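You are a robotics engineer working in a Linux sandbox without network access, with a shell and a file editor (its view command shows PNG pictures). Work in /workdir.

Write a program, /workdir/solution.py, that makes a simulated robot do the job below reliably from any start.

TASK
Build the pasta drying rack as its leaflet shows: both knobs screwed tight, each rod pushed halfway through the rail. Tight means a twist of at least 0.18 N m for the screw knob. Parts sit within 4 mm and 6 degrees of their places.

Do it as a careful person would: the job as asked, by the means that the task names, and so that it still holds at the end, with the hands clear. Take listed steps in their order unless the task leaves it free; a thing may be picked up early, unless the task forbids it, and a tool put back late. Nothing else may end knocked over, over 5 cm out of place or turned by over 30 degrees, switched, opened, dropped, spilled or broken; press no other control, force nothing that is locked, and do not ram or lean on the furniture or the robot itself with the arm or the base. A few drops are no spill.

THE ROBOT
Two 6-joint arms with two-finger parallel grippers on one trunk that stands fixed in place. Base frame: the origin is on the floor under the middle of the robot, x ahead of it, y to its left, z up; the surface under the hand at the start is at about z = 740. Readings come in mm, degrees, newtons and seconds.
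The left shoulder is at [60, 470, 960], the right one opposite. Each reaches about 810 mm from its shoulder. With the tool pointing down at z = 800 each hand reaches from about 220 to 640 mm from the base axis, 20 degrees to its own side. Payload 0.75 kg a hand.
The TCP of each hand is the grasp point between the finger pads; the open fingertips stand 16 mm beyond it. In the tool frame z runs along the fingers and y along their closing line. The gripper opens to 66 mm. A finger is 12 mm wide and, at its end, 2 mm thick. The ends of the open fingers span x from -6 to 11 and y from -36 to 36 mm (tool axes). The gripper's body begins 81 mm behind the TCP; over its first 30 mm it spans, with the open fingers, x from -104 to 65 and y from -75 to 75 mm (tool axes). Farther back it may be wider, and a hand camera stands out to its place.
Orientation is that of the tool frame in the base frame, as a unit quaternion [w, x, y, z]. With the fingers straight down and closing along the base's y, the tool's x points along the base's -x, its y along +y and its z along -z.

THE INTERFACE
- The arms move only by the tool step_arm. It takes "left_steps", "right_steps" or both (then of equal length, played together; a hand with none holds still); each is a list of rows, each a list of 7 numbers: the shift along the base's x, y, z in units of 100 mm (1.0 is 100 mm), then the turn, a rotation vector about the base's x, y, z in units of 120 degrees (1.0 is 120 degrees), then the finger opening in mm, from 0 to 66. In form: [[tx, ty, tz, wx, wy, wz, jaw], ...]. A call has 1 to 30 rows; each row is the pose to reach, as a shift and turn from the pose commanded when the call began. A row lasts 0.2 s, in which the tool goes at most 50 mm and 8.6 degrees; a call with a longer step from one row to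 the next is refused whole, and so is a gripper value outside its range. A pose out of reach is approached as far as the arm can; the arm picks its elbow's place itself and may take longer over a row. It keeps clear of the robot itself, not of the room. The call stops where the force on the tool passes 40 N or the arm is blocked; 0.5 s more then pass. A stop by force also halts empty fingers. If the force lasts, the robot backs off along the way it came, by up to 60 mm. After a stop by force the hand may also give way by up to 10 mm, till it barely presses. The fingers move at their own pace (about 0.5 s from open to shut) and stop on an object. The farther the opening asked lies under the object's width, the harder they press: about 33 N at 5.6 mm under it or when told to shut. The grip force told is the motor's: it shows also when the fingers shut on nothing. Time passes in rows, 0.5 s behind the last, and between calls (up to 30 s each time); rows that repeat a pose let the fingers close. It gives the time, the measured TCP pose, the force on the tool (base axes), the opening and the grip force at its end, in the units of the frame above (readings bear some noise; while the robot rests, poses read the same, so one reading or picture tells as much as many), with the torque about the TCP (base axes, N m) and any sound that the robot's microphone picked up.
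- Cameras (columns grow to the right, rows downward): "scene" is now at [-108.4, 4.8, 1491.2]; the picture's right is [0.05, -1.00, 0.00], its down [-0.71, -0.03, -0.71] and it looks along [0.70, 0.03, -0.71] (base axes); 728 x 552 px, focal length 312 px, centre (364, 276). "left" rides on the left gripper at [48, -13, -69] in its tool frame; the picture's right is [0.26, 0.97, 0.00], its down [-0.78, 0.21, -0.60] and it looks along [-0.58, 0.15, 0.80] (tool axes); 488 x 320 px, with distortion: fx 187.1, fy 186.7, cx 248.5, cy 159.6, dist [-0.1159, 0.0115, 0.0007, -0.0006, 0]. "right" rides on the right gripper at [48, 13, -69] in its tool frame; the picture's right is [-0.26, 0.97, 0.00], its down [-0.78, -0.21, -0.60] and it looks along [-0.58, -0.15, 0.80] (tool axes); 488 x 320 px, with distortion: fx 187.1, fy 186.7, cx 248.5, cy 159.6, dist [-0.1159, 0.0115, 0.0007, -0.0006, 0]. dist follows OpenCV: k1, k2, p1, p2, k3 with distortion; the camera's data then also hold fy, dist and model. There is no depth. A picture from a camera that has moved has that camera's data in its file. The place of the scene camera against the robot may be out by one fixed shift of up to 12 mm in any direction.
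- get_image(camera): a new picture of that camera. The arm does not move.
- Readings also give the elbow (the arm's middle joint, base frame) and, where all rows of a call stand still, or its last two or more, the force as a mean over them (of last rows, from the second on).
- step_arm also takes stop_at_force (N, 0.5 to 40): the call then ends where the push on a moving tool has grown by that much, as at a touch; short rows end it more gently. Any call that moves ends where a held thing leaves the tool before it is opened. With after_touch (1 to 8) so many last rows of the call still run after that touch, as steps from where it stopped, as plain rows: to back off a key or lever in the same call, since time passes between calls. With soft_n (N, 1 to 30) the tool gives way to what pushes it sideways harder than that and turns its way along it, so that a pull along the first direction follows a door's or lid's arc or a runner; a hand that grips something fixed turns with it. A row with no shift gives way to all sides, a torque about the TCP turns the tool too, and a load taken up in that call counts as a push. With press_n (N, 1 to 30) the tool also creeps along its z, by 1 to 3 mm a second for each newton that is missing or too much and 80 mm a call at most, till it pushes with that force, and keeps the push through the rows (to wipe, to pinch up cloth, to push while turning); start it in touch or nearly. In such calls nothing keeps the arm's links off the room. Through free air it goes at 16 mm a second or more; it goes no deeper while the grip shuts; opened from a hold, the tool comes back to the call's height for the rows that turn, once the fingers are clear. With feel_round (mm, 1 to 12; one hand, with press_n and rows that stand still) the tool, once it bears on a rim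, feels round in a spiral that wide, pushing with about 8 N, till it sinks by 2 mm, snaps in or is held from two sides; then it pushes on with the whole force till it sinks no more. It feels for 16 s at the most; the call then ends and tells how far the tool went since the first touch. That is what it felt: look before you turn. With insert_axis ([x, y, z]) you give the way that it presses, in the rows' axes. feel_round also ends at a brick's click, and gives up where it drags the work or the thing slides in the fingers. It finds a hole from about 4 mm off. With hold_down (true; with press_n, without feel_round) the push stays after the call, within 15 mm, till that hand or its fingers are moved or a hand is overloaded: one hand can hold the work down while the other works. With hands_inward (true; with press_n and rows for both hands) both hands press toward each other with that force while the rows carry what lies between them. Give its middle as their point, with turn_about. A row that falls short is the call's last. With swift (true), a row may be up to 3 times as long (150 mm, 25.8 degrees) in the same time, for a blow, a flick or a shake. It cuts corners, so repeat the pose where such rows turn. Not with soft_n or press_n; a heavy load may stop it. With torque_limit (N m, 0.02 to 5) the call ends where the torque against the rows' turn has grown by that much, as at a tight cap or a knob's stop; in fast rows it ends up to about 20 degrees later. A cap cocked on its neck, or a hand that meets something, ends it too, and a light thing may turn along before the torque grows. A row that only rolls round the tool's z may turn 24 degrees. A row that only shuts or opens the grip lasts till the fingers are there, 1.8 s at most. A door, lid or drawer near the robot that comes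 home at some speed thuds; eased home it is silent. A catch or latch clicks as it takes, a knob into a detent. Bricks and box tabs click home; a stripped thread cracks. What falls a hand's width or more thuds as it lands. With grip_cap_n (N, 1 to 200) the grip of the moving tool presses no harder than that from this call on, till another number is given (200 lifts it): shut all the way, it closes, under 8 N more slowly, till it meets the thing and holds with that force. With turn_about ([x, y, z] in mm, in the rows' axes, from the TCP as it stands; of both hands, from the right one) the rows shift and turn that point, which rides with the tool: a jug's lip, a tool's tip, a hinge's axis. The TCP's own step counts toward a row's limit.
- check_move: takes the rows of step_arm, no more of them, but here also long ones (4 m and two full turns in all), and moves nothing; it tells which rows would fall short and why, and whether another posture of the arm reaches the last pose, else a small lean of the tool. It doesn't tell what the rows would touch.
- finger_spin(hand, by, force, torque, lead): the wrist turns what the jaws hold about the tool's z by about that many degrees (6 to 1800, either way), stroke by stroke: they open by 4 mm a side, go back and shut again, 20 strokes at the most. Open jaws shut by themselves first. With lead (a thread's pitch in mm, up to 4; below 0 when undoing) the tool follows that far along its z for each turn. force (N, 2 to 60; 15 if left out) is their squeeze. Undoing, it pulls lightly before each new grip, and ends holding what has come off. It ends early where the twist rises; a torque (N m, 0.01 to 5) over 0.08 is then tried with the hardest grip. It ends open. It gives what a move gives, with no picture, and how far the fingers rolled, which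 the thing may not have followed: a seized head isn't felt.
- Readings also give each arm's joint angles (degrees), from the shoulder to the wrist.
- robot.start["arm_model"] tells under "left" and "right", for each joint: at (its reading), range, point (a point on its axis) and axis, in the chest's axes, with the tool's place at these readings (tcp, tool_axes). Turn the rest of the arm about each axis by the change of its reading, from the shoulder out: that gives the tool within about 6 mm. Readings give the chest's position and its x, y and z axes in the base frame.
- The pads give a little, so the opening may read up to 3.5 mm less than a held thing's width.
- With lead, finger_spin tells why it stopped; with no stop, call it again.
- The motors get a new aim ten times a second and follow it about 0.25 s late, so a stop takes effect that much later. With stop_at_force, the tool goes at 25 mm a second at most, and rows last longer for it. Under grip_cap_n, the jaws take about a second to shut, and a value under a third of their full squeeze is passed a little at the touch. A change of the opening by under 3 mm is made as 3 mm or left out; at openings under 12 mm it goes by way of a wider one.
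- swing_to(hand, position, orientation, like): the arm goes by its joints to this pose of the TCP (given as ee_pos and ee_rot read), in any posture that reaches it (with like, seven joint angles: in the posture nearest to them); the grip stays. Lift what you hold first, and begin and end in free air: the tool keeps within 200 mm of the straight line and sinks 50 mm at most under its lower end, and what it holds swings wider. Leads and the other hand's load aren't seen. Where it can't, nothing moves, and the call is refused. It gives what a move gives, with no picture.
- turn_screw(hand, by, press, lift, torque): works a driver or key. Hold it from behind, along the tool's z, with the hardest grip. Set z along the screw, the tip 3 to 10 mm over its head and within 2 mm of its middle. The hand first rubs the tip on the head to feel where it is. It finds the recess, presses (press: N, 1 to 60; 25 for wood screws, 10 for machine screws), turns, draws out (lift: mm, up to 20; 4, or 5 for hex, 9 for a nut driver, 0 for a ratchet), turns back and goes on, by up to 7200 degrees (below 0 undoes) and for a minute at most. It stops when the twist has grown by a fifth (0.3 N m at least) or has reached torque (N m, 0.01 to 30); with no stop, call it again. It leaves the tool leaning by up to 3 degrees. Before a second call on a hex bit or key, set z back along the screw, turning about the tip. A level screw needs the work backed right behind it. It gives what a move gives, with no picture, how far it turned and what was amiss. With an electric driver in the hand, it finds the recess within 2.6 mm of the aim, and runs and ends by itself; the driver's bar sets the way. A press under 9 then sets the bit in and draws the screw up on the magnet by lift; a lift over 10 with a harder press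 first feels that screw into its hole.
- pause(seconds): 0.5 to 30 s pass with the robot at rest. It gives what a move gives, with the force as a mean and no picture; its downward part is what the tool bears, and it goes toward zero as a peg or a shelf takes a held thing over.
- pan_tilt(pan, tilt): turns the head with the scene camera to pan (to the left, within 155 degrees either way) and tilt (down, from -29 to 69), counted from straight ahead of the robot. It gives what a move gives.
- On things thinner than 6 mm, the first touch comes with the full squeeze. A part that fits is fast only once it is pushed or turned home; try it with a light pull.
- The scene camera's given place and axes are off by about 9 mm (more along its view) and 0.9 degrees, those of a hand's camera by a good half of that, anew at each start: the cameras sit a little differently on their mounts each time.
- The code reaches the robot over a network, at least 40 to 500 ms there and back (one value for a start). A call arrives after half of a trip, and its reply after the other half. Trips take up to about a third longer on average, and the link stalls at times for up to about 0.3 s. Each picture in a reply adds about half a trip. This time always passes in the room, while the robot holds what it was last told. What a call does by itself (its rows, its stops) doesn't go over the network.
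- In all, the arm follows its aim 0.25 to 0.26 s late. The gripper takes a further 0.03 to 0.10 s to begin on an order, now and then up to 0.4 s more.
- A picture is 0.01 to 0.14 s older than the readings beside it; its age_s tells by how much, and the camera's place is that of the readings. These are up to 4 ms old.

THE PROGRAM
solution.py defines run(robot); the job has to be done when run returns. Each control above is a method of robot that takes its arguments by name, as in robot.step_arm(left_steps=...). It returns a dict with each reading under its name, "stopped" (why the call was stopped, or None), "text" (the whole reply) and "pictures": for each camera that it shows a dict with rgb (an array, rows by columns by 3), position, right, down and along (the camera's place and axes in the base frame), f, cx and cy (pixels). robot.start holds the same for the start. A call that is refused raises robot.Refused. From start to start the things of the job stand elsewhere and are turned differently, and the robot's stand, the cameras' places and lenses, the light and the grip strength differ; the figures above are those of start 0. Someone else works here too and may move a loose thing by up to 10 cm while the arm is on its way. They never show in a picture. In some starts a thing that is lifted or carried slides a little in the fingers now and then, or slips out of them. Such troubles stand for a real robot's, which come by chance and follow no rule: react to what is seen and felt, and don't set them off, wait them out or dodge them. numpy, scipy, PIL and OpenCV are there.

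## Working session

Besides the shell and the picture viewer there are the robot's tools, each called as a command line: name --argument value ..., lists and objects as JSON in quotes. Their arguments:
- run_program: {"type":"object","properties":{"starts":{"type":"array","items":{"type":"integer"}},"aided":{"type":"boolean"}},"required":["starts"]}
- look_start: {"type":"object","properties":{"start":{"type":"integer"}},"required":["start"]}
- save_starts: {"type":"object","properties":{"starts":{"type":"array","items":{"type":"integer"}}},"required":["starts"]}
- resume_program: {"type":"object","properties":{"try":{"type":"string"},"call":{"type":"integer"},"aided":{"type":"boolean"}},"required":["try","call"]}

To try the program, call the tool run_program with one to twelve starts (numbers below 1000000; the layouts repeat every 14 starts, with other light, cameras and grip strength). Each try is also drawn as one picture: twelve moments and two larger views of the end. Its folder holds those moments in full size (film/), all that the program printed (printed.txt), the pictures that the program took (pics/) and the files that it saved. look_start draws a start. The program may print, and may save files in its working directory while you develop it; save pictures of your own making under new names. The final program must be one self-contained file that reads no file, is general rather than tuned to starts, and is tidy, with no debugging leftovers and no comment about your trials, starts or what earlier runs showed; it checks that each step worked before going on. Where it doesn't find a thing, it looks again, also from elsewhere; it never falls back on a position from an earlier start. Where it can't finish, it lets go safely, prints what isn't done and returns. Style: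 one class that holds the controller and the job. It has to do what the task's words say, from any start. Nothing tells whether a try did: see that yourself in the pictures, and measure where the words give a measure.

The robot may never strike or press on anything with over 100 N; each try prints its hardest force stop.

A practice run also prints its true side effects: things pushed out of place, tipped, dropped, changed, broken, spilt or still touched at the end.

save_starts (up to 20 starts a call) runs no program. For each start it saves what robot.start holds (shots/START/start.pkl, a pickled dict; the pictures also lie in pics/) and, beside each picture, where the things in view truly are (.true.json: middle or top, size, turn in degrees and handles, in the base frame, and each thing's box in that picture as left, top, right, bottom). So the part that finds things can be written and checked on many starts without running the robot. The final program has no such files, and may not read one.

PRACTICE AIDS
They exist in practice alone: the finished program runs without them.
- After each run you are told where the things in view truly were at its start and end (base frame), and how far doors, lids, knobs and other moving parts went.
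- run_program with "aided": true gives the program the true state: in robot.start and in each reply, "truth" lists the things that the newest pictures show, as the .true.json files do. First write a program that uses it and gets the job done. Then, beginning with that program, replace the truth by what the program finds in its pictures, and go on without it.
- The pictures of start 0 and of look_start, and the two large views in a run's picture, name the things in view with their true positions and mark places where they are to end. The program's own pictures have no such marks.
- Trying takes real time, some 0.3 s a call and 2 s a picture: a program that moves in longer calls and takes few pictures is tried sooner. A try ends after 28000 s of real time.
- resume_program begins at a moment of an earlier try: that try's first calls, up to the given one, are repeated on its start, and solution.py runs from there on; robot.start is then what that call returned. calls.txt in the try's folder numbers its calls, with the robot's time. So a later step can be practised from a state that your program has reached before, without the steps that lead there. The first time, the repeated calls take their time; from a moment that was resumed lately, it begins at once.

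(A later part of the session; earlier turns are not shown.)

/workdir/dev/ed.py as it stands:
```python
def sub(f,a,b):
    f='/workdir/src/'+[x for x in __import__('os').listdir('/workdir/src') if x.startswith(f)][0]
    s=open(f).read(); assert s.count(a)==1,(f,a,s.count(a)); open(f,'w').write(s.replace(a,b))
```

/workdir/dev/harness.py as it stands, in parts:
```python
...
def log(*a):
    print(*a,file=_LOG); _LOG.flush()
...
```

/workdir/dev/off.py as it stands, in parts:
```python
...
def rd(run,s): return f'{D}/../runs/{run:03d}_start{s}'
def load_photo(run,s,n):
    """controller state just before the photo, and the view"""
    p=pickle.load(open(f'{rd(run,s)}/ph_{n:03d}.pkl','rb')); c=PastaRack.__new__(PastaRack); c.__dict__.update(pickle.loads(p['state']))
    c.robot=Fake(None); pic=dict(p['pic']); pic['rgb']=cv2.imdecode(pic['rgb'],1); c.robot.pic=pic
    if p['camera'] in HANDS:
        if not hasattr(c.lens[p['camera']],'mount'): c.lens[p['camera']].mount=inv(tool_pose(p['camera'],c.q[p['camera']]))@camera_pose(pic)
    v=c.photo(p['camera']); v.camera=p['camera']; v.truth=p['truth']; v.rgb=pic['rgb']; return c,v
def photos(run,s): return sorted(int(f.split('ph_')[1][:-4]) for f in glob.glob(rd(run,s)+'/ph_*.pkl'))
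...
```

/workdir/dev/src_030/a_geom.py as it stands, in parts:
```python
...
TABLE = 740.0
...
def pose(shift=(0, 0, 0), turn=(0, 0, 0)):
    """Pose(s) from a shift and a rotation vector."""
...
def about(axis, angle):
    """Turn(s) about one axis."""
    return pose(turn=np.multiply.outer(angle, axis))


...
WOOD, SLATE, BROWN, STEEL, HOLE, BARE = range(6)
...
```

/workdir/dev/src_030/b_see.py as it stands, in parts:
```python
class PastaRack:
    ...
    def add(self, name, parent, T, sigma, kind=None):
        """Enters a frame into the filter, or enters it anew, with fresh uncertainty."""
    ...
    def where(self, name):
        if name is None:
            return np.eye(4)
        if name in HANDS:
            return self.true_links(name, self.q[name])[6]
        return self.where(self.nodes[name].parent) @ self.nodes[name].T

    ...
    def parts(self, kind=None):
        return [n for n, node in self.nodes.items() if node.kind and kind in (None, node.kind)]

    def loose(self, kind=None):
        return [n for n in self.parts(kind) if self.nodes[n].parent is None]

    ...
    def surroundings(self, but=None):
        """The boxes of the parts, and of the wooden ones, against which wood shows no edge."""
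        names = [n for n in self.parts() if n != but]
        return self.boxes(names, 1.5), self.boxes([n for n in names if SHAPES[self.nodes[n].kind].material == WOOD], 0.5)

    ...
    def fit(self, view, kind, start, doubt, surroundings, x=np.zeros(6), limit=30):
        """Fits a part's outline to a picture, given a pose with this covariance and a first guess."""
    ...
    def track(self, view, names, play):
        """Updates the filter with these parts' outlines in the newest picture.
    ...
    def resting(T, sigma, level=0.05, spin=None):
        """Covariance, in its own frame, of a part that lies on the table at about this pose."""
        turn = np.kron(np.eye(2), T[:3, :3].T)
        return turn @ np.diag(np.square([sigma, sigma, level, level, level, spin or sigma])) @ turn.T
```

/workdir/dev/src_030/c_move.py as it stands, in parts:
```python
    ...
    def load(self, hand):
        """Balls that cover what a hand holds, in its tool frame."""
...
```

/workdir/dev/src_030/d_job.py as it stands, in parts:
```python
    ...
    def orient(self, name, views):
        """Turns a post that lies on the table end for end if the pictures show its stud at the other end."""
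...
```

```bash
cd /workdir; cat src/g_build.py src/z_run.py
```

```text
    # ------------------------------------------------------------ putting parts together

    def offsets(self, name):
        """How far a part's tips are from their places, in its seat's frame."""
        seat = self.seats[name]
        return carry(inv(self.where(seat.host) @ seat.T) @ self.where(name), seat.tips) - seat.tips

    def left(self, name):
        """How far a part still has to go along its way, by the tip that lags most."""
        return -(self.offsets(name) @ self.seats[name].way).min()

    def misplaced(self, name):
        """Whether a part is short of home; a rod can also have gone too far."""
        return abs(self.left(name)) > 2.5 if name.startswith("rod") else self.left(name) > 3.5

    def scatter(self, name, covariance=None):
        """How uncertain a part's tips are against its seat: across its way, and along it."""
        seat = self.seats[name]
        if covariance is None:
            covariance = self.doubt(name, seat.host)
        tips = np.array([(A @ covariance @ A.T)[:3, :3] for tip in seat.tips for A in [adjoint(pose(-tip))]])
        along = tips @ seat.way @ seat.way
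        return np.sqrt([(np.trace(tips, axis1=1, axis2=2) - along).max(), along.max()])

    def observe(self, name):
        """Posts the free hand where its camera tells most about how a held part meets its seat."""
        seat, hand, T = self.seats[name], self.nodes[name].parent, self.where(name)
        poses = [self.aim_at(name, left) for left in np.linspace(0, seat.depth + 30, 3)]
        claimed = np.vstack([self.q[hand], self.reach(hand, np.array(poses + [poses[0] @ pose(-50 * Z)]))])
        known = inv(self.doubt(name, seat.host))
        shown = {n: (self.nodes[n].kind, self.where(n), self.surroundings(n)) for n in [name] + seat.guides}

        def information(view, n):
            weight, J = self.contour(view, *shown[n])[3:]
            pull = J.T @ weight / 0.4**2
            A = (J.T * weight) @ J / 0.4**2 - np.outer(pull, pull) / (weight.sum() / 0.4**2 + 16)
            to_part = adjoint(inv(shown[n][1]) @ T)
            return to_part.T @ self.temper(view, A, len(J)) @ A @ to_part * (len(J) > 20) + 1e-4 * np.eye(6)

        def worth(view):
            noise = inv(information(view, name)) + inv(sum(information(view, n) for n in seat.guides))
            across, along = self.scatter(name, inv(known + inv(noise)))
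            return -np.hypot(across, along) - 0.015 * view.effort

        mouth = carry(self.where(seat.host) @ seat.T @ pose(-seat.depth * seat.way), seat.tips)
        points = np.vstack([mouth, carry(T, seat.tips)])
        self.visit(OTHER[hand], self.viewpoints(OTHER[hand], points, (120, 260), (10, 70), 25, claimed[~np.isnan(claimed[:, 0])]), worth)

    def aim_at(self, name, left):
        """The tool pose that brings the held part so far short of its seat.

        Once the part has entered, the seat guides it, and only a slip along its way counts.
        """
        seat, grip = self.seats[name], self.nodes[name].T
        if seat.entered is not None:
            grip = seat.entered @ pose((inv(seat.entered) @ grip)[:3, 3] @ seat.way * seat.way)
        return self.where(seat.host) @ seat.T @ pose(seat.lead - left * seat.way) @ inv(grip)

    def measure(self, name, limits=np.inf):
        """How far a held part is seen to be short of its seat, looking from new sides till it is so certain."""
        hand, guides = self.nodes[name].parent, self.seats[name].guides
        seen = self.check_grip(name, [hand, OTHER[hand]])
        for _ in range(2):
            if name not in seen or seen.isdisjoint(guides) or (self.scatter(name) > limits).any():
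                self.observe(name)
                seen |= self.check_grip(name, [OTHER[hand]])
        if name not in seen or seen.isdisjoint(guides):
            raise Setback(f"the {name} can't be seen along with its seat")
        log("   offset", self.offset(name), "sd", self.scatter(name).round(2).tolist())
        return self.left(name)

    def advance(self, name, left, pace, push=None, limits=np.inf):
        """Moves the held part to so far short of its seat; returns how far short it is seen to be."""
        hand, goal = self.nodes[name].parent, self.aim_at(name, left)
        if np.isnan(self.reach(hand, goal)[0]):
            raise Setback(f"the {name} can't be brought to its place in this grip")
        self.glide(hand, goal, pace, push)
        return self.measure(name, limits)

    def back_out(self, name):
        """Draws a held part straight back till it is clear of its seat; one that is tilted would jam and is first set level."""
        seat, hand = self.seats[name], self.nodes[name].parent
        way, seat.entered = self.where(seat.host)[:3, :3] @ seat.T[:3, :3] @ seat.way, None
        if np.ptp(self.offsets(name) @ seat.way) > 4:
            self.glide(hand, self.aim_at(name, self.left(name) + 2), 3, 0 * Z)
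        self.glide(hand, pose((self.left(name) - seat.depth - 25) * way) @ self.where(hand), 6, 0 * Z)

    def insert(self, plan, **seat):
        """Fetches a part and slides it into a seat.

        The seat is a pose T on a host. The part gets there along a way (in its own frame), by a
        depth, with its tips ahead; the guides are the parts that show where it has to go in.
        After a miss, the aim is given a lead to the other side.
        """
        name, hand, depth = plan.name, plan.hand, seat["depth"]
        seat = self.seats[name] = SimpleNamespace(hold=plan.hold, entered=None, lead=np.zeros(3), **seat)
        self.fetch(plan)
        self.travel(hand, self.reach(hand, self.aim_at(name, depth + 30)))
        self.check_grip(name, [hand])
        for attempt in range(9):
            if attempt % 2 == 0:
                self.observe(name)
            self.advance(name, depth + 16, 10, limits=(0.8, 1.5))
            self.advance(name, depth + 5, 6)
            grip = self.nodes[name].T
            if self.advance(name, depth - 7, 3, 0 * Z) < depth - 2.7:
                seat.entered = grip
                if self.slide(name) if name.startswith("rod") else self.push_home(name):
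                    return self.release(name)
            miss = self.offsets(name).mean(0)
            seat.lead = np.clip(seat.lead - 0.4 * (miss - miss @ seat.way * seat.way), -1.5, 1.5)
            self.back_out(name)
        raise Setback(f"the {name} does not go in")

    def push_home(self, name):
        """Pushes the held part the rest of its way; tells whether it got there."""
        return any(self.advance(name, -beyond, 5, 0 * Z) < 2 for beyond in (4, 8, 12))

    def slide(self, name):
        """Slides a rod along in a light grip, which slips before the rod can jam and tip the rack.

        Tells whether the rod is far enough in to stay.
        """
        node, seat = self.nodes[name], self.seats[name]
        self.set_jaw(node.parent, 0, LIGHT_GRIP)
        for _ in range(10):
            left = self.left(name)
            if abs(left) < 1.2 or np.linalg.norm((inv(seat.entered) @ node.T)[:3, 3]) > 14:
                break
            step = np.clip(left + 0.5 * np.sign(left), -35, 35)
            self.P[node.slot, node.slot] += np.diag(np.square([0.5 + 0.06 * abs(step), 0, 0, 0, 0, 0]))
            self.advance(name, left - step, 6, 0 * Z, (np.inf, 1 if abs(left) < 35 else 3))
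        if self.left(name) < seat.depth - 25:
            return True
        self.set_jaw(node.parent, 0)
        return False

    def release(self, name):
        """Lets go of a part that is in its seat, and sees how it stays there."""
        seat, node = self.seats[name], self.nodes[name]
        hand, seat.entered = node.parent, None
        self.glide(hand, self.where(hand), 5, 0 * Z)
        self.add(name, seat.host, self.relative(name, seat.host)[0], np.r_[1 + np.abs(seat.way), 1, 1, 1], node.kind)
        if node.kind == "post":
            # Its foot stands on the socket's floor, which no picture shows.
            self.fuse(name, seat.host, seat.T, np.diag([2, 2, 100, 0, 0, 0]), np.zeros(6))
        self.let_go(hand, seat.hold.opening)
        if not any([self.look(camera, self.landmarks(name)).fits[name].seen for camera in (hand, OTHER[hand])]):
            self.suspects.add(name)
            raise Setback(f"the {name} did not stay in its place")
        log("   final", self.offset(name), self.scatter(name))

    def reseat(self, name):
        """Takes a part that sits short of its seat, or beyond it, and slides it there."""
        seat = self.seats[name]
        plan = self.choose(name, HANDS, seat.hold, (self.where(seat.host) @ seat.T)[None], 0 * Z)
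        if plan is None:
            raise Setback(f"the {name} is out of place and out of reach")
        self.grasp(plan)
        seat.entered = inv(self.where(plan.hand)) @ self.where(seat.host) @ seat.T @ pose(-self.left(name) * seat.way)
        self.observe(name)
        if not (self.slide(name) if name.startswith("rod") else self.push_home(name)):
            self.back_out(name)
            raise Setback(f"the {name} does not go home")
        self.release(name)

    def set_post(self):
        taken = [np.sign(self.seats[n].T[0, 3]) for n in self.mounted("post")]
        seats = np.concatenate([pose((s * SOCKET_X, 0, SOCKET_FLOOR)) @ turns(Z, 4) for s in (-1, 1) if s not in taken])
        places, depth = self.where("base 1") @ seats, COLLAR_TOP - SOCKET_FLOOR
        plan = cheapest(self.choose(n, HANDS, SHAPES["post"].holds[0], places, (depth + 30) * Z, -places[:, 1, 3] / 100)
                        for n in self.loose("post"))
        if plan is None:
            return self.bring_near("post", ["right"])
        self.insert(plan, host="base 1", T=seats[plan.place], way=-Z, depth=depth,
                    tips=lattice((-13, 13), (-13, 13), [0]), guides=["base 1"])

    def set_rail(self):
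        a, b = sorted((carry(self.nodes[n].T, STUD_TOP * Z[None])[0] for n in self.parts("post")), key=lambda p: p[0])
        middle = [*(a + b)[:2] / 2, SOCKET_FLOOR + POST_HEIGHT + RAIL_HEIGHT / 2]
        seats = pose(middle, np.arctan2(b[1] - a[1], b[0] - a[0]) / DEG * Z) @ turns(Z, 2)
        depth = STUD_TOP - POST_HEIGHT
        plan = self.choose("rail 1", HANDS, SHAPES["rail"].holds[0], self.where("base 1") @ seats, (depth + 30) * Z)
        if plan is None:
            return self.bring_near("rail", ["right"])
        self.insert(plan, host="base 1", T=seats[plan.place], way=-Z, depth=depth,
                    tips=lattice((-SOCKET_X, SOCKET_X), [0], [-RAIL_HEIGHT / 2]), guides=self.parts("post"))

    def set_knob(self):
        """Puts a knob on a free stud, as far as it goes without turning; the left knob is meant for the left stud."""
        taken = [self.nodes[n].parent for n in self.mounted("knob")]
        seats = [(n, pose((KNOB_SEAT + THREAD) * Z) @ T) for n in self.parts("post") if n not in taken for T in turns(Z, 12)]
        places, depth = np.array([self.where(n) @ T for n, T in seats]), STUD_TOP - KNOB_SEAT - THREAD
        ys = {n: self.where(n)[1, 3] for n in self.loose("knob")}
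        plan = cheapest(self.choose(n, HANDS, SHAPES["knob"].holds[0], places, (depth + 30) * Z,
                                    -np.clip((y - np.mean(list(ys.values()))) * places[:, 1, 3] / 1e4, -1, 1)) for n, y in ys.items())
        if plan is None:
            return self.bring_near("knob", HANDS)
        host, T = seats[plan.place]
        self.insert(plan, host=host, T=T, way=-Z, depth=depth, tips=np.zeros((1, 3)), guides=[host, "rail 1"])

    def tighten(self, name):
        """Screws a knob down in long strokes of the wrist, then twists it till the fingers slip."""
        hold, host = SHAPES["knob"].holds[0], self.nodes[name].parent
        upright = hold.grips[hold.grips[:, 2, 2] < -0.999]
        height = np.clip(self.nodes[name].T[2, 3] - KNOB_SEAT, 0, THREAD)

        def goal(grip, above=0):
            return self.where(host) @ pose((KNOB_SEAT + height + above) * Z) @ grip

        hand = min(HANDS, key=lambda h: self.strain(h, goal(upright), 44, [name]).min())
        wound = np.abs(self.reach(hand, goal(upright, 40))[:, 5] - SIDE[hand] * STROKE / 2)
        grip = upright[np.nan_to_num(wound, nan=999).argmin()]
        self.go_home(OTHER[hand])
        self.jaw[hand] = hold.opening
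        self.travel(hand, self.reach(hand, goal(grip, 40)))
        self.sight(hand, name, 0.5)
        self.glide(hand, goal(grip, 20))
        self.glide(hand, goal(grip), 6)
        snug = False
        for _ in range(14):
            self.settle(hand, goal(grip), (1.2, 1.2, 2))
            if not self.pinch(hand, hold):
                break
            if snug:
                torque = np.mean([self.roll(hand, 8, 4)[0] for _ in range(4)][1:])
                log("   torque", torque, self.opening[hand], twist(inv(goal(grip)) @ self.where(hand)))
                if torque > TIGHT:
                    self.tight.add(name)
                    break
            else:
                torque, stopped = self.roll(hand, STROKE, torque_limit=0.2)
                snug = torque > 0.15 or stopped
                height = 0 if snug else max(height - STROKE / 360, 0)
                log("   stroke", self.reply["time"], self.reply[hand + "_wrist_torque"], self.opening[hand], twist(inv(goal(grip)) @ self.where(hand)))
            self.set_jaw(hand, 44)
            self.roll(hand, twist(inv(self.where(hand)) @ goal(grip) @ about(Z, STROKE / 2))[5] - STROKE / 2)
        self.add(name, host, pose((KNOB_SEAT + height) * Z), [0.3, 0.3, 2, 0.3, 0.3, 0.1], "knob")
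        self.let_go(hand, hold.opening)
        self.sight(hand, name, 0.5)
        log("   final", twist(self.nodes[name].T))
        if name not in self.tight:
            raise Setback(f"the {name} does not get tight")

    def set_rod(self):
        """Pushes a rod halfway through the rail, filling the holes from right to left."""
        rail, depth, rolls = self.where("rail 1"), ROD_HALF + 13, np.arange(-15, 16, 5)
        front = about(Z, -90 * np.sign(rail[1, 0]))
        taken = [round((inv(front) @ self.seats[n].T)[1, 3] / HOLE_PITCH) for n in self.mounted("rod")]
        hole = min(k for k in range(-3, 4) if k not in taken)
        seats, plans = front @ pose(hole * HOLE_PITCH * Y) @ about(X, rolls), []
        for name in self.loose("rod"):
            for hold, flip in zip(SHAPES["rod"].holds, turns(Z, 2)):
                plans.append(self.choose(name, ["left"], hold, rail @ seats @ flip, -(depth + 30) * (rail @ front)[:3, 0],
                                         0.3 * (rolls / 15)**2 + self.where(name)[1, 3] / 60))
                if plans[-1]:
                    plans[-1].flip = flip
        plan = cheapest(plans)
        if plan is None:
            return self.bring_near("rod", ["left"], lambda places: 4 * places[:, 1, 0]**2)
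        self.insert(plan, host="rail 1", T=seats[plan.place] @ plan.flip, way=plan.flip[:3, 0], depth=depth,
                    tips=carry(plan.flip, ROD_HALF * X[None]), guides=["rail 1"])

    # ------------------------------------------------------------ the job

    def withdraw(self, hand):
        """Gets a hand out of whatever it was at, puts down what it holds, and takes it home."""
        self.regain()
        held = [n for n in self.parts() if self.nodes[n].parent == hand]
        seat = self.seats.get(held[0]) if held else None
        if seat and seat.entered is not None and self.left(held[0]) < max(seat.depth - 25, 8):
            self.suspects.update(held)
            self.release(held[0])
        elif held and self.grips(hand):
            self.set_jaw(hand, 0)
            if seat and np.linalg.norm(self.offsets(held[0]).mean(0)) < seat.depth + 20:
                self.back_out(held[0])
            self.put_down(held[0])
        elif self.clearance(hand, self.q[hand], self.obstacles(hand)) < 25 or self.jaw[hand] == 0:
            self.forget(held)
            self.let_go(hand, min(self.opening[hand] + 14, OPEN) if self.jaw[hand] == 0 else self.jaw[hand])
        self.jaw[hand] = OPEN
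        self.go_home(hand)

    def recover(self):
        for hand in sorted(HANDS, key=lambda h: self.jaw[h] == 0):
            self.withdraw(hand)
        self.scan()

    def gauge(self, name, views):
        """Takes the median of what these pictures tell of how far a rod is through; one alone may mistake its end."""
        T, doubt = self.where(name), np.diag(np.square([4, 1, 1, 0.1, 0.5, 0.5]))
        fits = [fit for view in views for fit in [self.fit(view, "rod", T, doubt, self.surroundings(name))] if fit.shown]
        shifts = np.array([(inv(T) @ fit.T)[0, 3] for fit in fits])
        weights = [1 / (1 + inv(fit.information + inv(doubt))[0, 0]) - 1 / (1 + doubt[0, 0]) for fit in fits]
        self.nodes[name].T = self.nodes[name].T @ pose(min([0, *shifts], key=lambda s: np.abs(s - shifts) @ weights) * X)

    def verify(self):
        """Looks the finished rack over from both sides."""
        for name in self.mounted("rod"):
            slot = self.nodes[name].slot
            self.P[slot.start, slot.start] += 9
        views = self.inspect(self.parts())
        self.align(views)
        for name in self.mounted("rod"):
            self.gauge(name, views)
        self.suspects = {n for n in self.mounted() if not any(view.fits[n].seen for view in views) or self.scatter(n)[1] > 1.5}
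        log("   verify", {n: np.r_[self.offset(n), self.scatter(n)].round(1).tolist() for n in self.mounted()}, self.suspects)
        self.prune(views)

    def next_step(self):
        """What there is to do next, by the leaflet's order; None when the rack is built."""
        if "base 1" in self.parts() and np.any(np.array(gap(self.bench, self.where("base 1"))) > [25, 8]):
            return self.move_base
        for name in self.mounted():
            if name.startswith("knob") and name not in self.tight:
                return lambda: self.tighten(name)
            if self.misplaced(name):
                return lambda: self.reseat(name)
        for kind, step in (("post", self.set_post), ("rail", self.set_rail), ("knob", self.set_knob), ("rod", self.set_rod)):
            if len(self.mounted(kind)) < SHAPES[kind].count:
                return step if self.loose(kind) and "base 1" in self.parts() else self.scan
        return None

    def unfinished(self):
        missing = [f"{shape.count - len(self.mounted(kind))} {kind}(s) not mounted" for kind, shape in SHAPES.items()
                   if kind != "base" and len(self.mounted(kind)) < shape.count]
        return (missing + [f"{n} not tight" for n in self.mounted("knob") if n not in self.tight]
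                + [f"{n} out of place" for n in self.mounted() if self.misplaced(n)])

    def run(self):
        self.wake_up()
        self.work(self.scan)

    def work(self, step):
        setbacks = 0
        while setbacks < 16 and self.reply["time"] < PATIENCE:
            try:
                mounted = len(self.mounted())
                step()
                self.unrest *= len(self.mounted()) <= mounted
                checked, step = step == self.verify, self.next_step()
                if step is None and checked:
                    break
                step = step or self.verify
            except Exception as trouble:
                log("SETBACK", trouble, "" if isinstance(trouble, (Setback, self.robot.Refused)) else _tb.format_exc())
                print("Setback:", trouble)
                step, setbacks, self.unrest = self.recover, setbacks + 1, self.unrest + 0.7
        for hand in HANDS:
            try:
                self.withdraw(hand)
            except Exception as trouble:
                print("Setback:", trouble)
        print("Not done: " + ", ".join(self.unfinished()) if self.unfinished() else "The rack is built.")


def run(robot):
    PastaRack(robot).run()
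```

```bash
cd /workdir/dev; cat v.py; python3 v.py 3 1 30:154:136,142,175,182,184,191
```

```text
# v.py cols zoom run:start:n[,n..] ...   -> m.png (logged fits)
import sys
from off import *
ims=[]
for a in sys.argv[3:]:
    r,s,ns=a.split(':')
    for n in ns.split(','):
        c,v=load_photo(int(r),int(s),int(n)); f=f'{rd(int(r),int(s))}/fit_{int(n):03d}.pkl'
        res=pickle.load(open(f,'rb'))[2] if os.path.exists(f) else {}
        im=overlay(v,res,int(sys.argv[2])); cv2.putText(im,f'{s}:{n}',(5,20),0,.6,(255,0,0),2); ims.append(im)
grid(ims,int(sys.argv[1]),D+'/m.png')
```

View /workdir/dev/m.png

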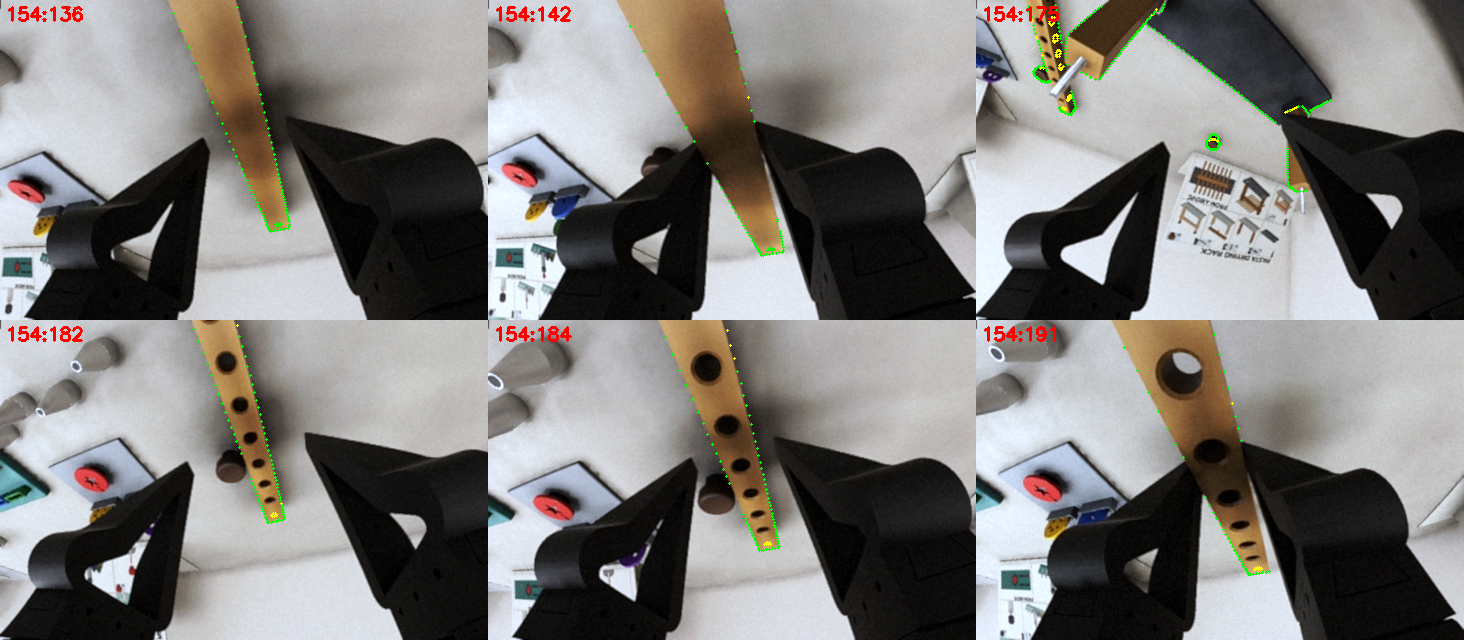

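```bash
cd /workdir; cat dev/off.py; cat dev/harness.py
```

```text
# offline helpers
import pickle, json, glob, time, os
D=os.path.dirname(os.path.abspath(__file__))
exec(''.join(open(f).read() for f in sorted(glob.glob(D+'/../src/[a-z]_*.py'))))
np.set_printoptions(suppress=True,linewidth=220,precision=2)
class Fake:
    def __init__(s,start): s.start=start
    def get_image(s,camera): return {'pictures':{camera:s.pic}}
def start_of(s): return pickle.load(open(f'{D}/../shots/{s}/start.pkl','rb'))
KIND={'slate base':'base','square post':'post','drilled rail':'rail','screw knob':'knob','drying rod':'rod'}
def truth_parts(things):
    out=[]
    for t in things:
        k=KIND.get(t['name'])
        if not k: continue
        c=t['centre']; z={'rail':752,'rod':758}.get(k,740)
        out.append((k,pose([c[0],c[1],z],[0,0,t['yaw']+(90 if k=='rod' else 0)])))
    return out
def truth_of(s): return truth_parts(json.load(open(f'{D}/../shots/{s%14}/pics/000_scene.true.json'))['things'])
def overlay(view,res,z=2,balls=False):
    im=np.clip(view.image*200,0,255).astype(np.uint8); im=cv2.resize(im,None,fx=z,fy=z,interpolation=cv2.INTER_CUBIC)
    for f in res.values():
        if not f.shown: continue
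        for uv,g,b in zip(f.uv,f.good,getattr(f,'bad',~f.good)): cv2.circle(im,tuple(int(v) for v in (uv+.5)*z),1,((0,255,0) if getattr(f,'seen',1) else (0,200,255)) if g else (255,0,0) if b else (255,255,0),-1)
    if balls:
        P=carry(inv(view.T),view.balls[:,:3])
        for p,r in zip(P,view.balls[:,3]):
            if p[2]<=r*.5: continue
            u=unit(p); a=unit(np.cross(u,[0,1,0.01])); b=np.cross(u,a); d=np.linalg.norm(p)
            if d<=r: continue
            t=np.linspace(0,2*np.pi,40)[:,None]; c=u*np.sqrt(d*d-r*r)+r*(np.cos(t)*a+np.sin(t)*b)
            ok=c[:,2]>.3*np.linalg.norm(c,axis=1)
            if ok.sum()>2: cv2.polylines(im,[((project(view.lens,c[ok])+.5)*z).astype(np.int32)],False,(0,150,255),1)
    return im
def grid(ims,cols,path):
    from PIL import Image
    h=max(i.shape[0] for i in ims);w=max(i.shape[1] for i in ims)
    W=np.zeros((h*((len(ims)+cols-1)//cols),w*cols,3),np.uint8)
    for k,i in enumerate(ims): W[k//cols*h:k//cols*h+i.shape[0],k%cols*w:k%cols*w+i.shape[1]]=i
    Image.fromarray(W).save(path)
def world(s):
    c=PastaRack(Fake(start_of(s)))
    for h in HANDS: c.q[h]=HOME.copy()
    cnt={}
    for k,T in truth_of(s):
        cnt[k]=cnt.get(k,0)+1; c.add(f'{k} {cnt[k]}',None,T,[.5]*6,k)
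    c.place_rest()
    return c
def load_state(path):
    c=PastaRack.__new__(PastaRack); c.__dict__.update(pickle.load(open(path,'rb'))); return c
def rd(run,s): return f'{D}/../runs/{run:03d}_start{s}'
def load_photo(run,s,n):
    """controller state just before the photo, and the view"""
    p=pickle.load(open(f'{rd(run,s)}/ph_{n:03d}.pkl','rb')); c=PastaRack.__new__(PastaRack); c.__dict__.update(pickle.loads(p['state']))
    c.robot=Fake(None); pic=dict(p['pic']); pic['rgb']=cv2.imdecode(pic['rgb'],1); c.robot.pic=pic
    if p['camera'] in HANDS:
        if not hasattr(c.lens[p['camera']],'mount'): c.lens[p['camera']].mount=inv(tool_pose(p['camera'],c.q[p['camera']]))@camera_pose(pic)
    v=c.photo(p['camera']); v.camera=p['camera']; v.truth=p['truth']; v.rgb=pic['rgb']; return c,v
def photos(run,s): return sorted(int(f.split('ph_')[1][:-4]) for f in glob.glob(rd(run,s)+'/ph_*.pkl'))
def scatter(series,title,w=320,h=300):
    im=np.full((h,w,3),255,np.uint8); xs=np.concatenate([s[0] for s in series]); ys=np.concatenate([s[1] for s in series])
    (x0,x1),(y0,y1)=np.percentile(xs,[0,100])+[-1e-6,1e-6],np.percentile(ys,[0.5,99.5])+[-1e-6,1e-6]
    fx=lambda x:int(35+(x-x0)/(x1-x0)*(w-45)); fy=lambda y:int(h-20-(y-y0)/(y1-y0)*(h-45))
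    for lo,hi,ax in ((x0,x1,0),(y0,y1,1)):
        st=min(s for s in (.01,.02,.05,.1,.2,.5,1,2,5,10,20,50,100,200,1e9) if (hi-lo)/s<7)
        for t in np.arange(np.ceil(lo/st)*st,hi,st):
            if ax: cv2.line(im,(35,fy(t)),(w,fy(t)),(210,)*3); cv2.putText(im,f'{t:.3g}' if abs(t)>1e-9 else '0',(0,fy(t)+4),0,.38,(0,0,0))
            else: cv2.line(im,(fx(t),20),(fx(t),h-20),(210,)*3); cv2.putText(im,f'{t:.3g}' if abs(t)>1e-9 else '0',(fx(t)-10,h-5),0,.38,(0,0,0))
    for x,y,c in series:
        for a,b in zip(x,y): cv2.circle(im,(fx(a),fy(b)),2,c,-1)
    cv2.putText(im,title,(60,14),0,.45,(0,0,0)); return im
def scan_views(run,st,first=0):
    """state at the end of the overview that starts after call `first`, and its views"""
    V=[]; started=False
    for n in photos(run,st):
        if n<=first: continue
        c,v=load_photo(run,st,n); f=f'{rd(run,st)}/fit_{n:03d}.pkl'
        if v.camera=='scene' and not started: started=True; continue
        if not started: continue
        v.fits=c.track(v,c.parts(),{}); v.n=n
        if pickle.load(open(f,'rb'))[2]: V.append(v)
        if v.camera=='scene': return c,V
def err_to_truth(c,st,kind,T):
    tr=truth_of(st); shift=c.where('base 1')[:2,3]-tr[0][1][:2,3]
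    return min(np.linalg.norm(t[:2,3]+shift-T[:2,3]) for k,t in tr if k==kind)

# ================= dev harness
import pickle as _pk, time as _time, base64 as _b64, traceback as _tb, copy as _copy
np.set_printoptions(suppress=True,linewidth=250,precision=1)
_REAL=6000
_LOG=open('log.txt','w')
def log(*a):
    print(*a,file=_LOG); _LOG.flush()
class _Robot:
    def __init__(s,r): s.r=r; s.n=_CALL0; s.start=r.start; s.Refused=r.Refused; s.truth=None; s.said=set(); s.t0=_time.time()
    def __getattr__(s,k):
        f=getattr(s.r,k)
        def g(**kw):
            if _time.time()-s.t0>_REAL or _time.process_time()>500 or s.n-_CALL0>1500: raise KeyboardInterrupt('dev time guard')
            s.n+=1; r=f(**kw)
            if k=='get_image': s.pic=r['pictures'][kw['camera']]; s.truth=r.get('truth')
            else:
                odd=[l for l in r['text'].split('\n') if not l.startswith(('time','left_','right_','chest','head','left joints','right joints'))]
                new=[l for l in odd if l not in s.said or 'so far' not in l]; s.said|=set(odd)
                if new: log(f'   #{s.n} {k} TEXT',new)
            return r
        return g
_SKIP=('robot','photos','moves')
class Dev(PastaRack):
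    def state(s): return _pk.dumps({k:({a:b for a,b in v.items() if a not in('pictures','truth')} if k=='reply' else v) for k,v in s.__dict__.items() if k not in _SKIP})
    def offset(s,name):
        seat=s.seats[name]; return twist(inv(s.where(seat.host)@seat.T)@s.where(name))
    def mark(s,tag):
        log(f'== CHECKPOINT {tag} call {s.robot.n} t={s.reply["time"]}'); open(f'ck_{s.robot.n}.pkl','wb').write(s.state())
    def photo(s,camera):
        st=s.state(); v=super().photo(camera); v.camera=camera; v.n=s.robot.n
        pic=dict(s.robot.pic); pic['rgb']=cv2.imencode('.png',pic['rgb'])[1]
        _pk.dump(dict(camera=camera,state=st,pic=pic,truth=s.robot.truth),open(f'ph_{v.n:03d}.pkl','wb')); return v
    def track(s,view,names,play):
        before={n:s.where(n) for n in names}; T0=view.T
        r=super().track(view,names,play); _pk.dump((view.T,view.balls,r),open(f'fit_{view.n:03d}.pkl','wb'))
        log(f' #{view.n} look {view.camera} dcam',twist(inv(T0)@view.T),' '.join(f"{n.replace(' ','')}:{x.matched}/{x.shown}{'w%d'%(100*x.wrong) if x.wrong>.05 else ''}{('M' if x.moved else '') if x.seen else '!'}"+(f"({gap(before[n],s.where(n))[0]:.1f}mm,{gap(before[n],s.where(n))[1]:.1f}d)" if gap(before[n],s.where(n))[0]>.9 or gap(before[n],s.where(n))[1]>.9 and n[0]!='k' else '') for n,x in r.items() if x.shown and (x.seen or x.shown>14)))
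        return r
    def drive(s,hand,path,*a,**k):
        q0=s.q[hand]; t0=s.reply['time']; r=super().drive(hand,path,*a,**k); q=s.q[hand]
        e=s.where(hand)[:3,3]-s.true_links(hand,path[-1])[6,:3,3]
        s.moves.append((hand,q0,path[-1],q,joint_angles(hand,s.aim[hand]),s.heading[hand].copy(),k.get('push',a[1] if len(a)>1 else None) is None,np.r_[s.reply[hand+'_wrist_force'],s.reply[hand+'_wrist_torque']]))
        log(f' #{s.robot.n} drive {hand} t={s.reply["time"]} ({s.reply["time"]-t0:.1f}) at',s.where(hand)[:3,3],'err',e,'dq',q-path[-1],'F',s.reply[hand+'_wrist_force'],'w',s.opening[hand],'' if r else 'STOPPED')
        return r
    def search(s,kind,views,count,lies):
        t=_time.time(); r=super().search(kind,views,count,lies); log(f' search {kind} {len(r)}/{count} in {_time.time()-t:.1f}s',*[twist(T)[[0,1,2,5]] for T in r]); return r
def _wrap(name):
    f=getattr(PastaRack,name)
    def g(s,*a,**k):
        s.mark(name+' '+' '.join(x for x in a if isinstance(x,str))); return f(s,*a,**k)
    setattr(Dev,name,g)
for _n in _MARKS:
    if hasattr(PastaRack,_n): _wrap(_n)
def run(robot):
    t=_time.time(); r=_Robot(robot)
    if _STATE:
        d=Dev.__new__(Dev); d.__dict__.update(_pk.loads(_b64.b64decode(_STATE))); d.robot=r
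        for _s in d.seats.values(): _s.lead=getattr(_s,'lead',np.zeros(3))
    else: d=Dev(r)
    d.moves=[]
    try: _main(d)
    except BaseException: log(_tb.format_exc()); print(_tb.format_exc()[-600:])
    d.mark('end'); _pk.dump(d.moves,open('moves.pkl','wb'))
    for n in d.parts(): log(n,twist(d.where(n)))
    print('real',round(_time.time()-t),'cpu',round(_time.process_time()))
```

```bash
cd /workdir/dev; cat > ro.py <<'E'
import sys
from off import *
def test(run,st,lo,hi):
    out=[]
    for n in photos(run,st):
        if n<lo or n>hi: continue
        f=f'{rd(run,st)}/fit_{n:03d}.pkl'
        if not os.path.exists(f): continue
        res=pickle.load(open(f,'rb'))[2]
        if 'rail 1' not in res or res['rail 1'].shown<20: continue
        c,v=load_photo(run,st,n)
        if c.nodes['rail 1'].parent: continue
        c.track(v,c.parts(),{})
        T=c.where('rail 1'); around=c.surroundings('rail 1')
        a,b=(c.fit(v,'rail',P,c.resting(P,1,1),around) for P in (T,T@about(X,90)))
        h=lambda f:int((f.good&(f.material==HOLE)).sum()) if f.shown else 0
        out.append(f"{n}{v.camera[0]}:{a.score:.0f}/{b.score:.0f}({h(a)}/{h(b)})")
    print(run,st,' '.join(out))
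test(30,154,170,190); test(30,154,316,360); test(30,154,0,137)
for s in (148,149,150,151,152,153,155,156,157,158,159): test(30,s,0,42)
E
python3 ro.py
```

```text
30 154 175r:51/106(0/55) 177r:86/172(0/88) 179r:88/160(1/79) 182r:74/142(0/68) 184r:72/135(0/62)
30 154 330r:69/124(0/69) 335l:97/132(6/41) 337l:62/86(11/36) 339l:116/137(14/37) 343r:96/180(0/84) 345r:123/177(33/84) 348r:72/100(18/48) 351s:117/181(24/86) 353r:80/142(0/66) 355r:62/137(0/63)
30 154 26l:109/55(54/0) 28l:26/24(1/0) 30l:56/25(31/0) 34r:101/88(12/0) 36r:129/67(66/0) 38r:95/84(8/0) 41r:102/46(59/0) 43r:68/32(38/0) 53s:38/29(8/0) 54r:63/43(22/1) 68s:42/34(8/1) 71r:115/78(37/0) 73r:114/67(46/0) 79r:88/53(35/0) 86l:30/25(3/0) 89l:29/25(3/0) 92l:30/23(3/0) 95l:27/22(2/0) 101l:29/24(2/0) 103r:57/34(24/0) 105r:42/22(19/0) 111r:28/14(8/0) 113r:42/32(10/0) 116r:42/31(11/0) 117l:141/88(53/0) 119r:45/32(13/0) 120l:151/91(55/0) 122r:45/33(12/0) 123l:146/86(57/0) 125r:45/33(13/0) 126l:148/88(58/0) 131r:64/47(18/0) 132l:154/88(59/0) 134r:86/76(8/0) 136r:85/75(8/0)
30 148 31l:45/36(10/0) 33l:44/44(0/0) 36r:85/70(16/0) 38r:130/86(45/0)
30 149 25l:99/79(19/0) 32r:87/79(8/0) 34r:71/64(8/0) 36r:124/107(16/0) 39r:98/47(51/0) 41r:51/22(29/0)
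30 150 29l:102/78(21/0) 31l:55/47(3/0) 34l:89/63(25/0) 38r:69/42(27/0) 40r:119/83(36/0) 42r:77/66(8/0)
30 151 26l:26/19(7/0) 33r:89/83(15/0) 35r:38/36(0/0) 38r:93/69(24/7) 42l:49/37(12/0)
30 152 25l:31/16(6/0) 27l:46/44(0/0) 30l:72/64(7/0) 34r:95/80(10/0) 36r:90/67(21/0) 39r:119/103(16/0) 42r:63/47(15/1)
30 153 29l:0/5(0/0) 34r:118/101(16/0) 36r:28/8(22/0) 39r:108/107(8/0)
30 155 26l:89/65(20/0) 34r:116/89(28/0) 37r:66/50(17/0) 39r:105/70(32/0)
30 156 26l:72/72(0/0) 28l:46/46(0/0) 34r:76/62(18/3) 36r:68/69(0/0) 38r:31/32(0/0) 41l:91/59(33/1)
30 157 27l:69/49(19/0) 36r:80/67(10/0) 38r:61/49(8/0) 40r:16/11(8/0)
30 158 28l:28/23(5/0) 34r:106/72(35/1) 36r:54/46(8/0)
30 159 29l:65/47(18/1) 31l:42/40(0/0) 34r:110/72(39/0) 37r:93/78(14/0) 39r:154/78(77/0) 42r:52/35(17/2)
```

```bash
cd /workdir/dev; cat > p.py <<'E'
from ed import sub
sub('d','''    def fence(self):''','''    def roll_over(self, name, views):
        """Takes a rail to lie on its next side if the holes in these pictures say so."""
        T, around = self.where(name), self.surroundings(name)
        rolled = T @ about(X, 90)
        rolled[2, 3] = TABLE + np.abs(rolled[2, 1:3]) @ [13, 12]
        before, after = (sum(self.fit(view, "rail", option, self.resting(option, 2.5), around).score for view in views)
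                         for option in (T, rolled))
        log("   roll", before, after)
        if after > before + 20:
            self.add(name, None, rolled, self.resting(rolled, 2), "rail")

    def fence(self):''')
sub('d','''                self.orient(name, views)
''','''                self.orient(name, views)
            for name in self.loose("rail"):
                self.roll_over(name, views)
''')
sub('a','lies=[pose(12 * Z), pose(13 * Z, 90 * X)],','lies=[pose(12 * Z), pose(13 * Z, 90 * X)],')
E
python3 p.py; cd ..; cat dev/resume.py; cat dev/build.py; python3 dev/build.py dev/resume.py runs/030_start154/ck_154.pkl
```

```text
def _main(d): d.work(lambda: None)
# build.py [exp.py] [checkpoint.pkl]  -> solution.py with dev harness;  build.py final -> clean
import sys,glob,base64,os,re
R=os.path.dirname(os.path.abspath(__file__))+'/..'
src=''.join(open(f).read() for f in sorted(glob.glob(R+'/src/[a-z]_*.py')))
if sys.argv[1:]!=['final']:
    exp=[a for a in sys.argv[1:] if a.endswith('.py')]; ck=[a for a in sys.argv[1:] if a.endswith('.pkl')]
    src+=f"\n_STATE={base64.b64encode(open(ck[0],'rb').read()) if ck else None!r}\n_CALL0={int(re.findall(r'ck_(\d+)',ck[0])[0]) if ck else 0}\n_MARKS='scan move_base set_post set_rail set_knob set_rod tighten reseat relocate recover verify'.split()\n"
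    src+=open(R+'/dev/harness.py').read()+(open(exp[0]).read() if exp else '\ndef _main(d): d.run()\n')
else: src=''.join(l for l in src.splitlines(True) if not l.strip().startswith('log(') and not l.rstrip().endswith('# dev'))
open(R+'/solution.py','w').write(src); compile(src,'s','exec')
```

resume_program --try "030_start154" --call 154

```text
start 154: the program ran to its end; ended at 1409 s after 726 calls; force stops 2, the hardest at 57 N; side effects: none; picture: runs/031_start154/film.png
truly, at the start (base frame, mm): slate base middle [381.0, 98.0, 760.0], turned 124.0 degrees; square post middle [473.0, -149.0, 832.0], turned -120.0 degrees; square post middle [626.0, -43.0, 832.0], turned -69.0 degrees; drilled rail middle [549.0, -213.0, 752.0], turned -179.0 degrees; drying rod middle [476.0, 519.0, 758.0], turned -80.0 degrees; drying rod middle [481.0, 489.0, 758.0], turned -80.0 degrees; drying rod middle [486.0, 460.0, 758.0], turned -80.0 degrees; drying rod middle [492.0, 430.0, 758.0], turned -80.0 degrees; drying rod middle [497.0, 401.0, 758.0], turned -80.0 degrees; drying rod middle [502.0, 371.0, 758.0], turned -80.0 degrees; drying rod middle [508.0, 342.0, 758.0], turned -80.0 degrees; screw knob middle [580.0, -296.0, 754.0], turned -12.0 degrees; screw knob middle [588.0, 80.0, 754.0], turned 60.0 degrees; icing nozzle middle [457.0, -525.0, 760.0], turned -90.0 degrees; cookie press caddy middle [500.0, -720.0, 754.0], turned -90.0 degrees; icing nozzle middle [445.0, -470.0, 760.0], turned -90.0 degrees
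truly, at the end (base frame, mm): slate base middle [359.0, 18.0, 760.0], turned 78.0 degrees; square post middle [385.0, 145.0, 851.0], turned -12.0 degrees; square post middle [333.0, -109.0, 850.0], turned -103.0 degrees; drilled rail middle [359.0, 18.0, 920.0], turned 79.0 degrees; drying rod middle [378.0, 111.0, 919.0], turned -101.0 degrees; drying rod middle [372.0, 80.0, 919.0], turned -101.0 degrees; drying rod middle [365.0, 49.0, 919.0], turned -101.0 degrees; drying rod middle [359.0, 18.0, 919.0], turned -101.0 degrees; drying rod middle [352.0, -14.0, 919.0], turned -101.0 degrees; drying rod middle [346.0, -45.0, 919.0], turned -101.0 degrees; drying rod middle [341.0, -77.0, 919.0], turned 79.0 degrees; screw knob middle [333.0, -109.0, 946.0], turned -64.0 degrees; screw knob middle [385.0, 145.0, 946.0], turned 41.0 degrees; icing nozzle middle [457.0, -415.0, 760.0], turned -90.0 degrees; icing nozzle middle [445.0, -360.0, 760.0], turned -90.0 degrees; icing nozzle middle [445.0, -470.0, 760.0], turned -90.0 degrees
Setback: the rod 3 has shifted in the fingers
Setback: the left arm was stopped on its way
Setback: the left arm was stopped on its way
Setback: the rod 3 is not where it was
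The rack is built.
real 1960 cpu 134
```

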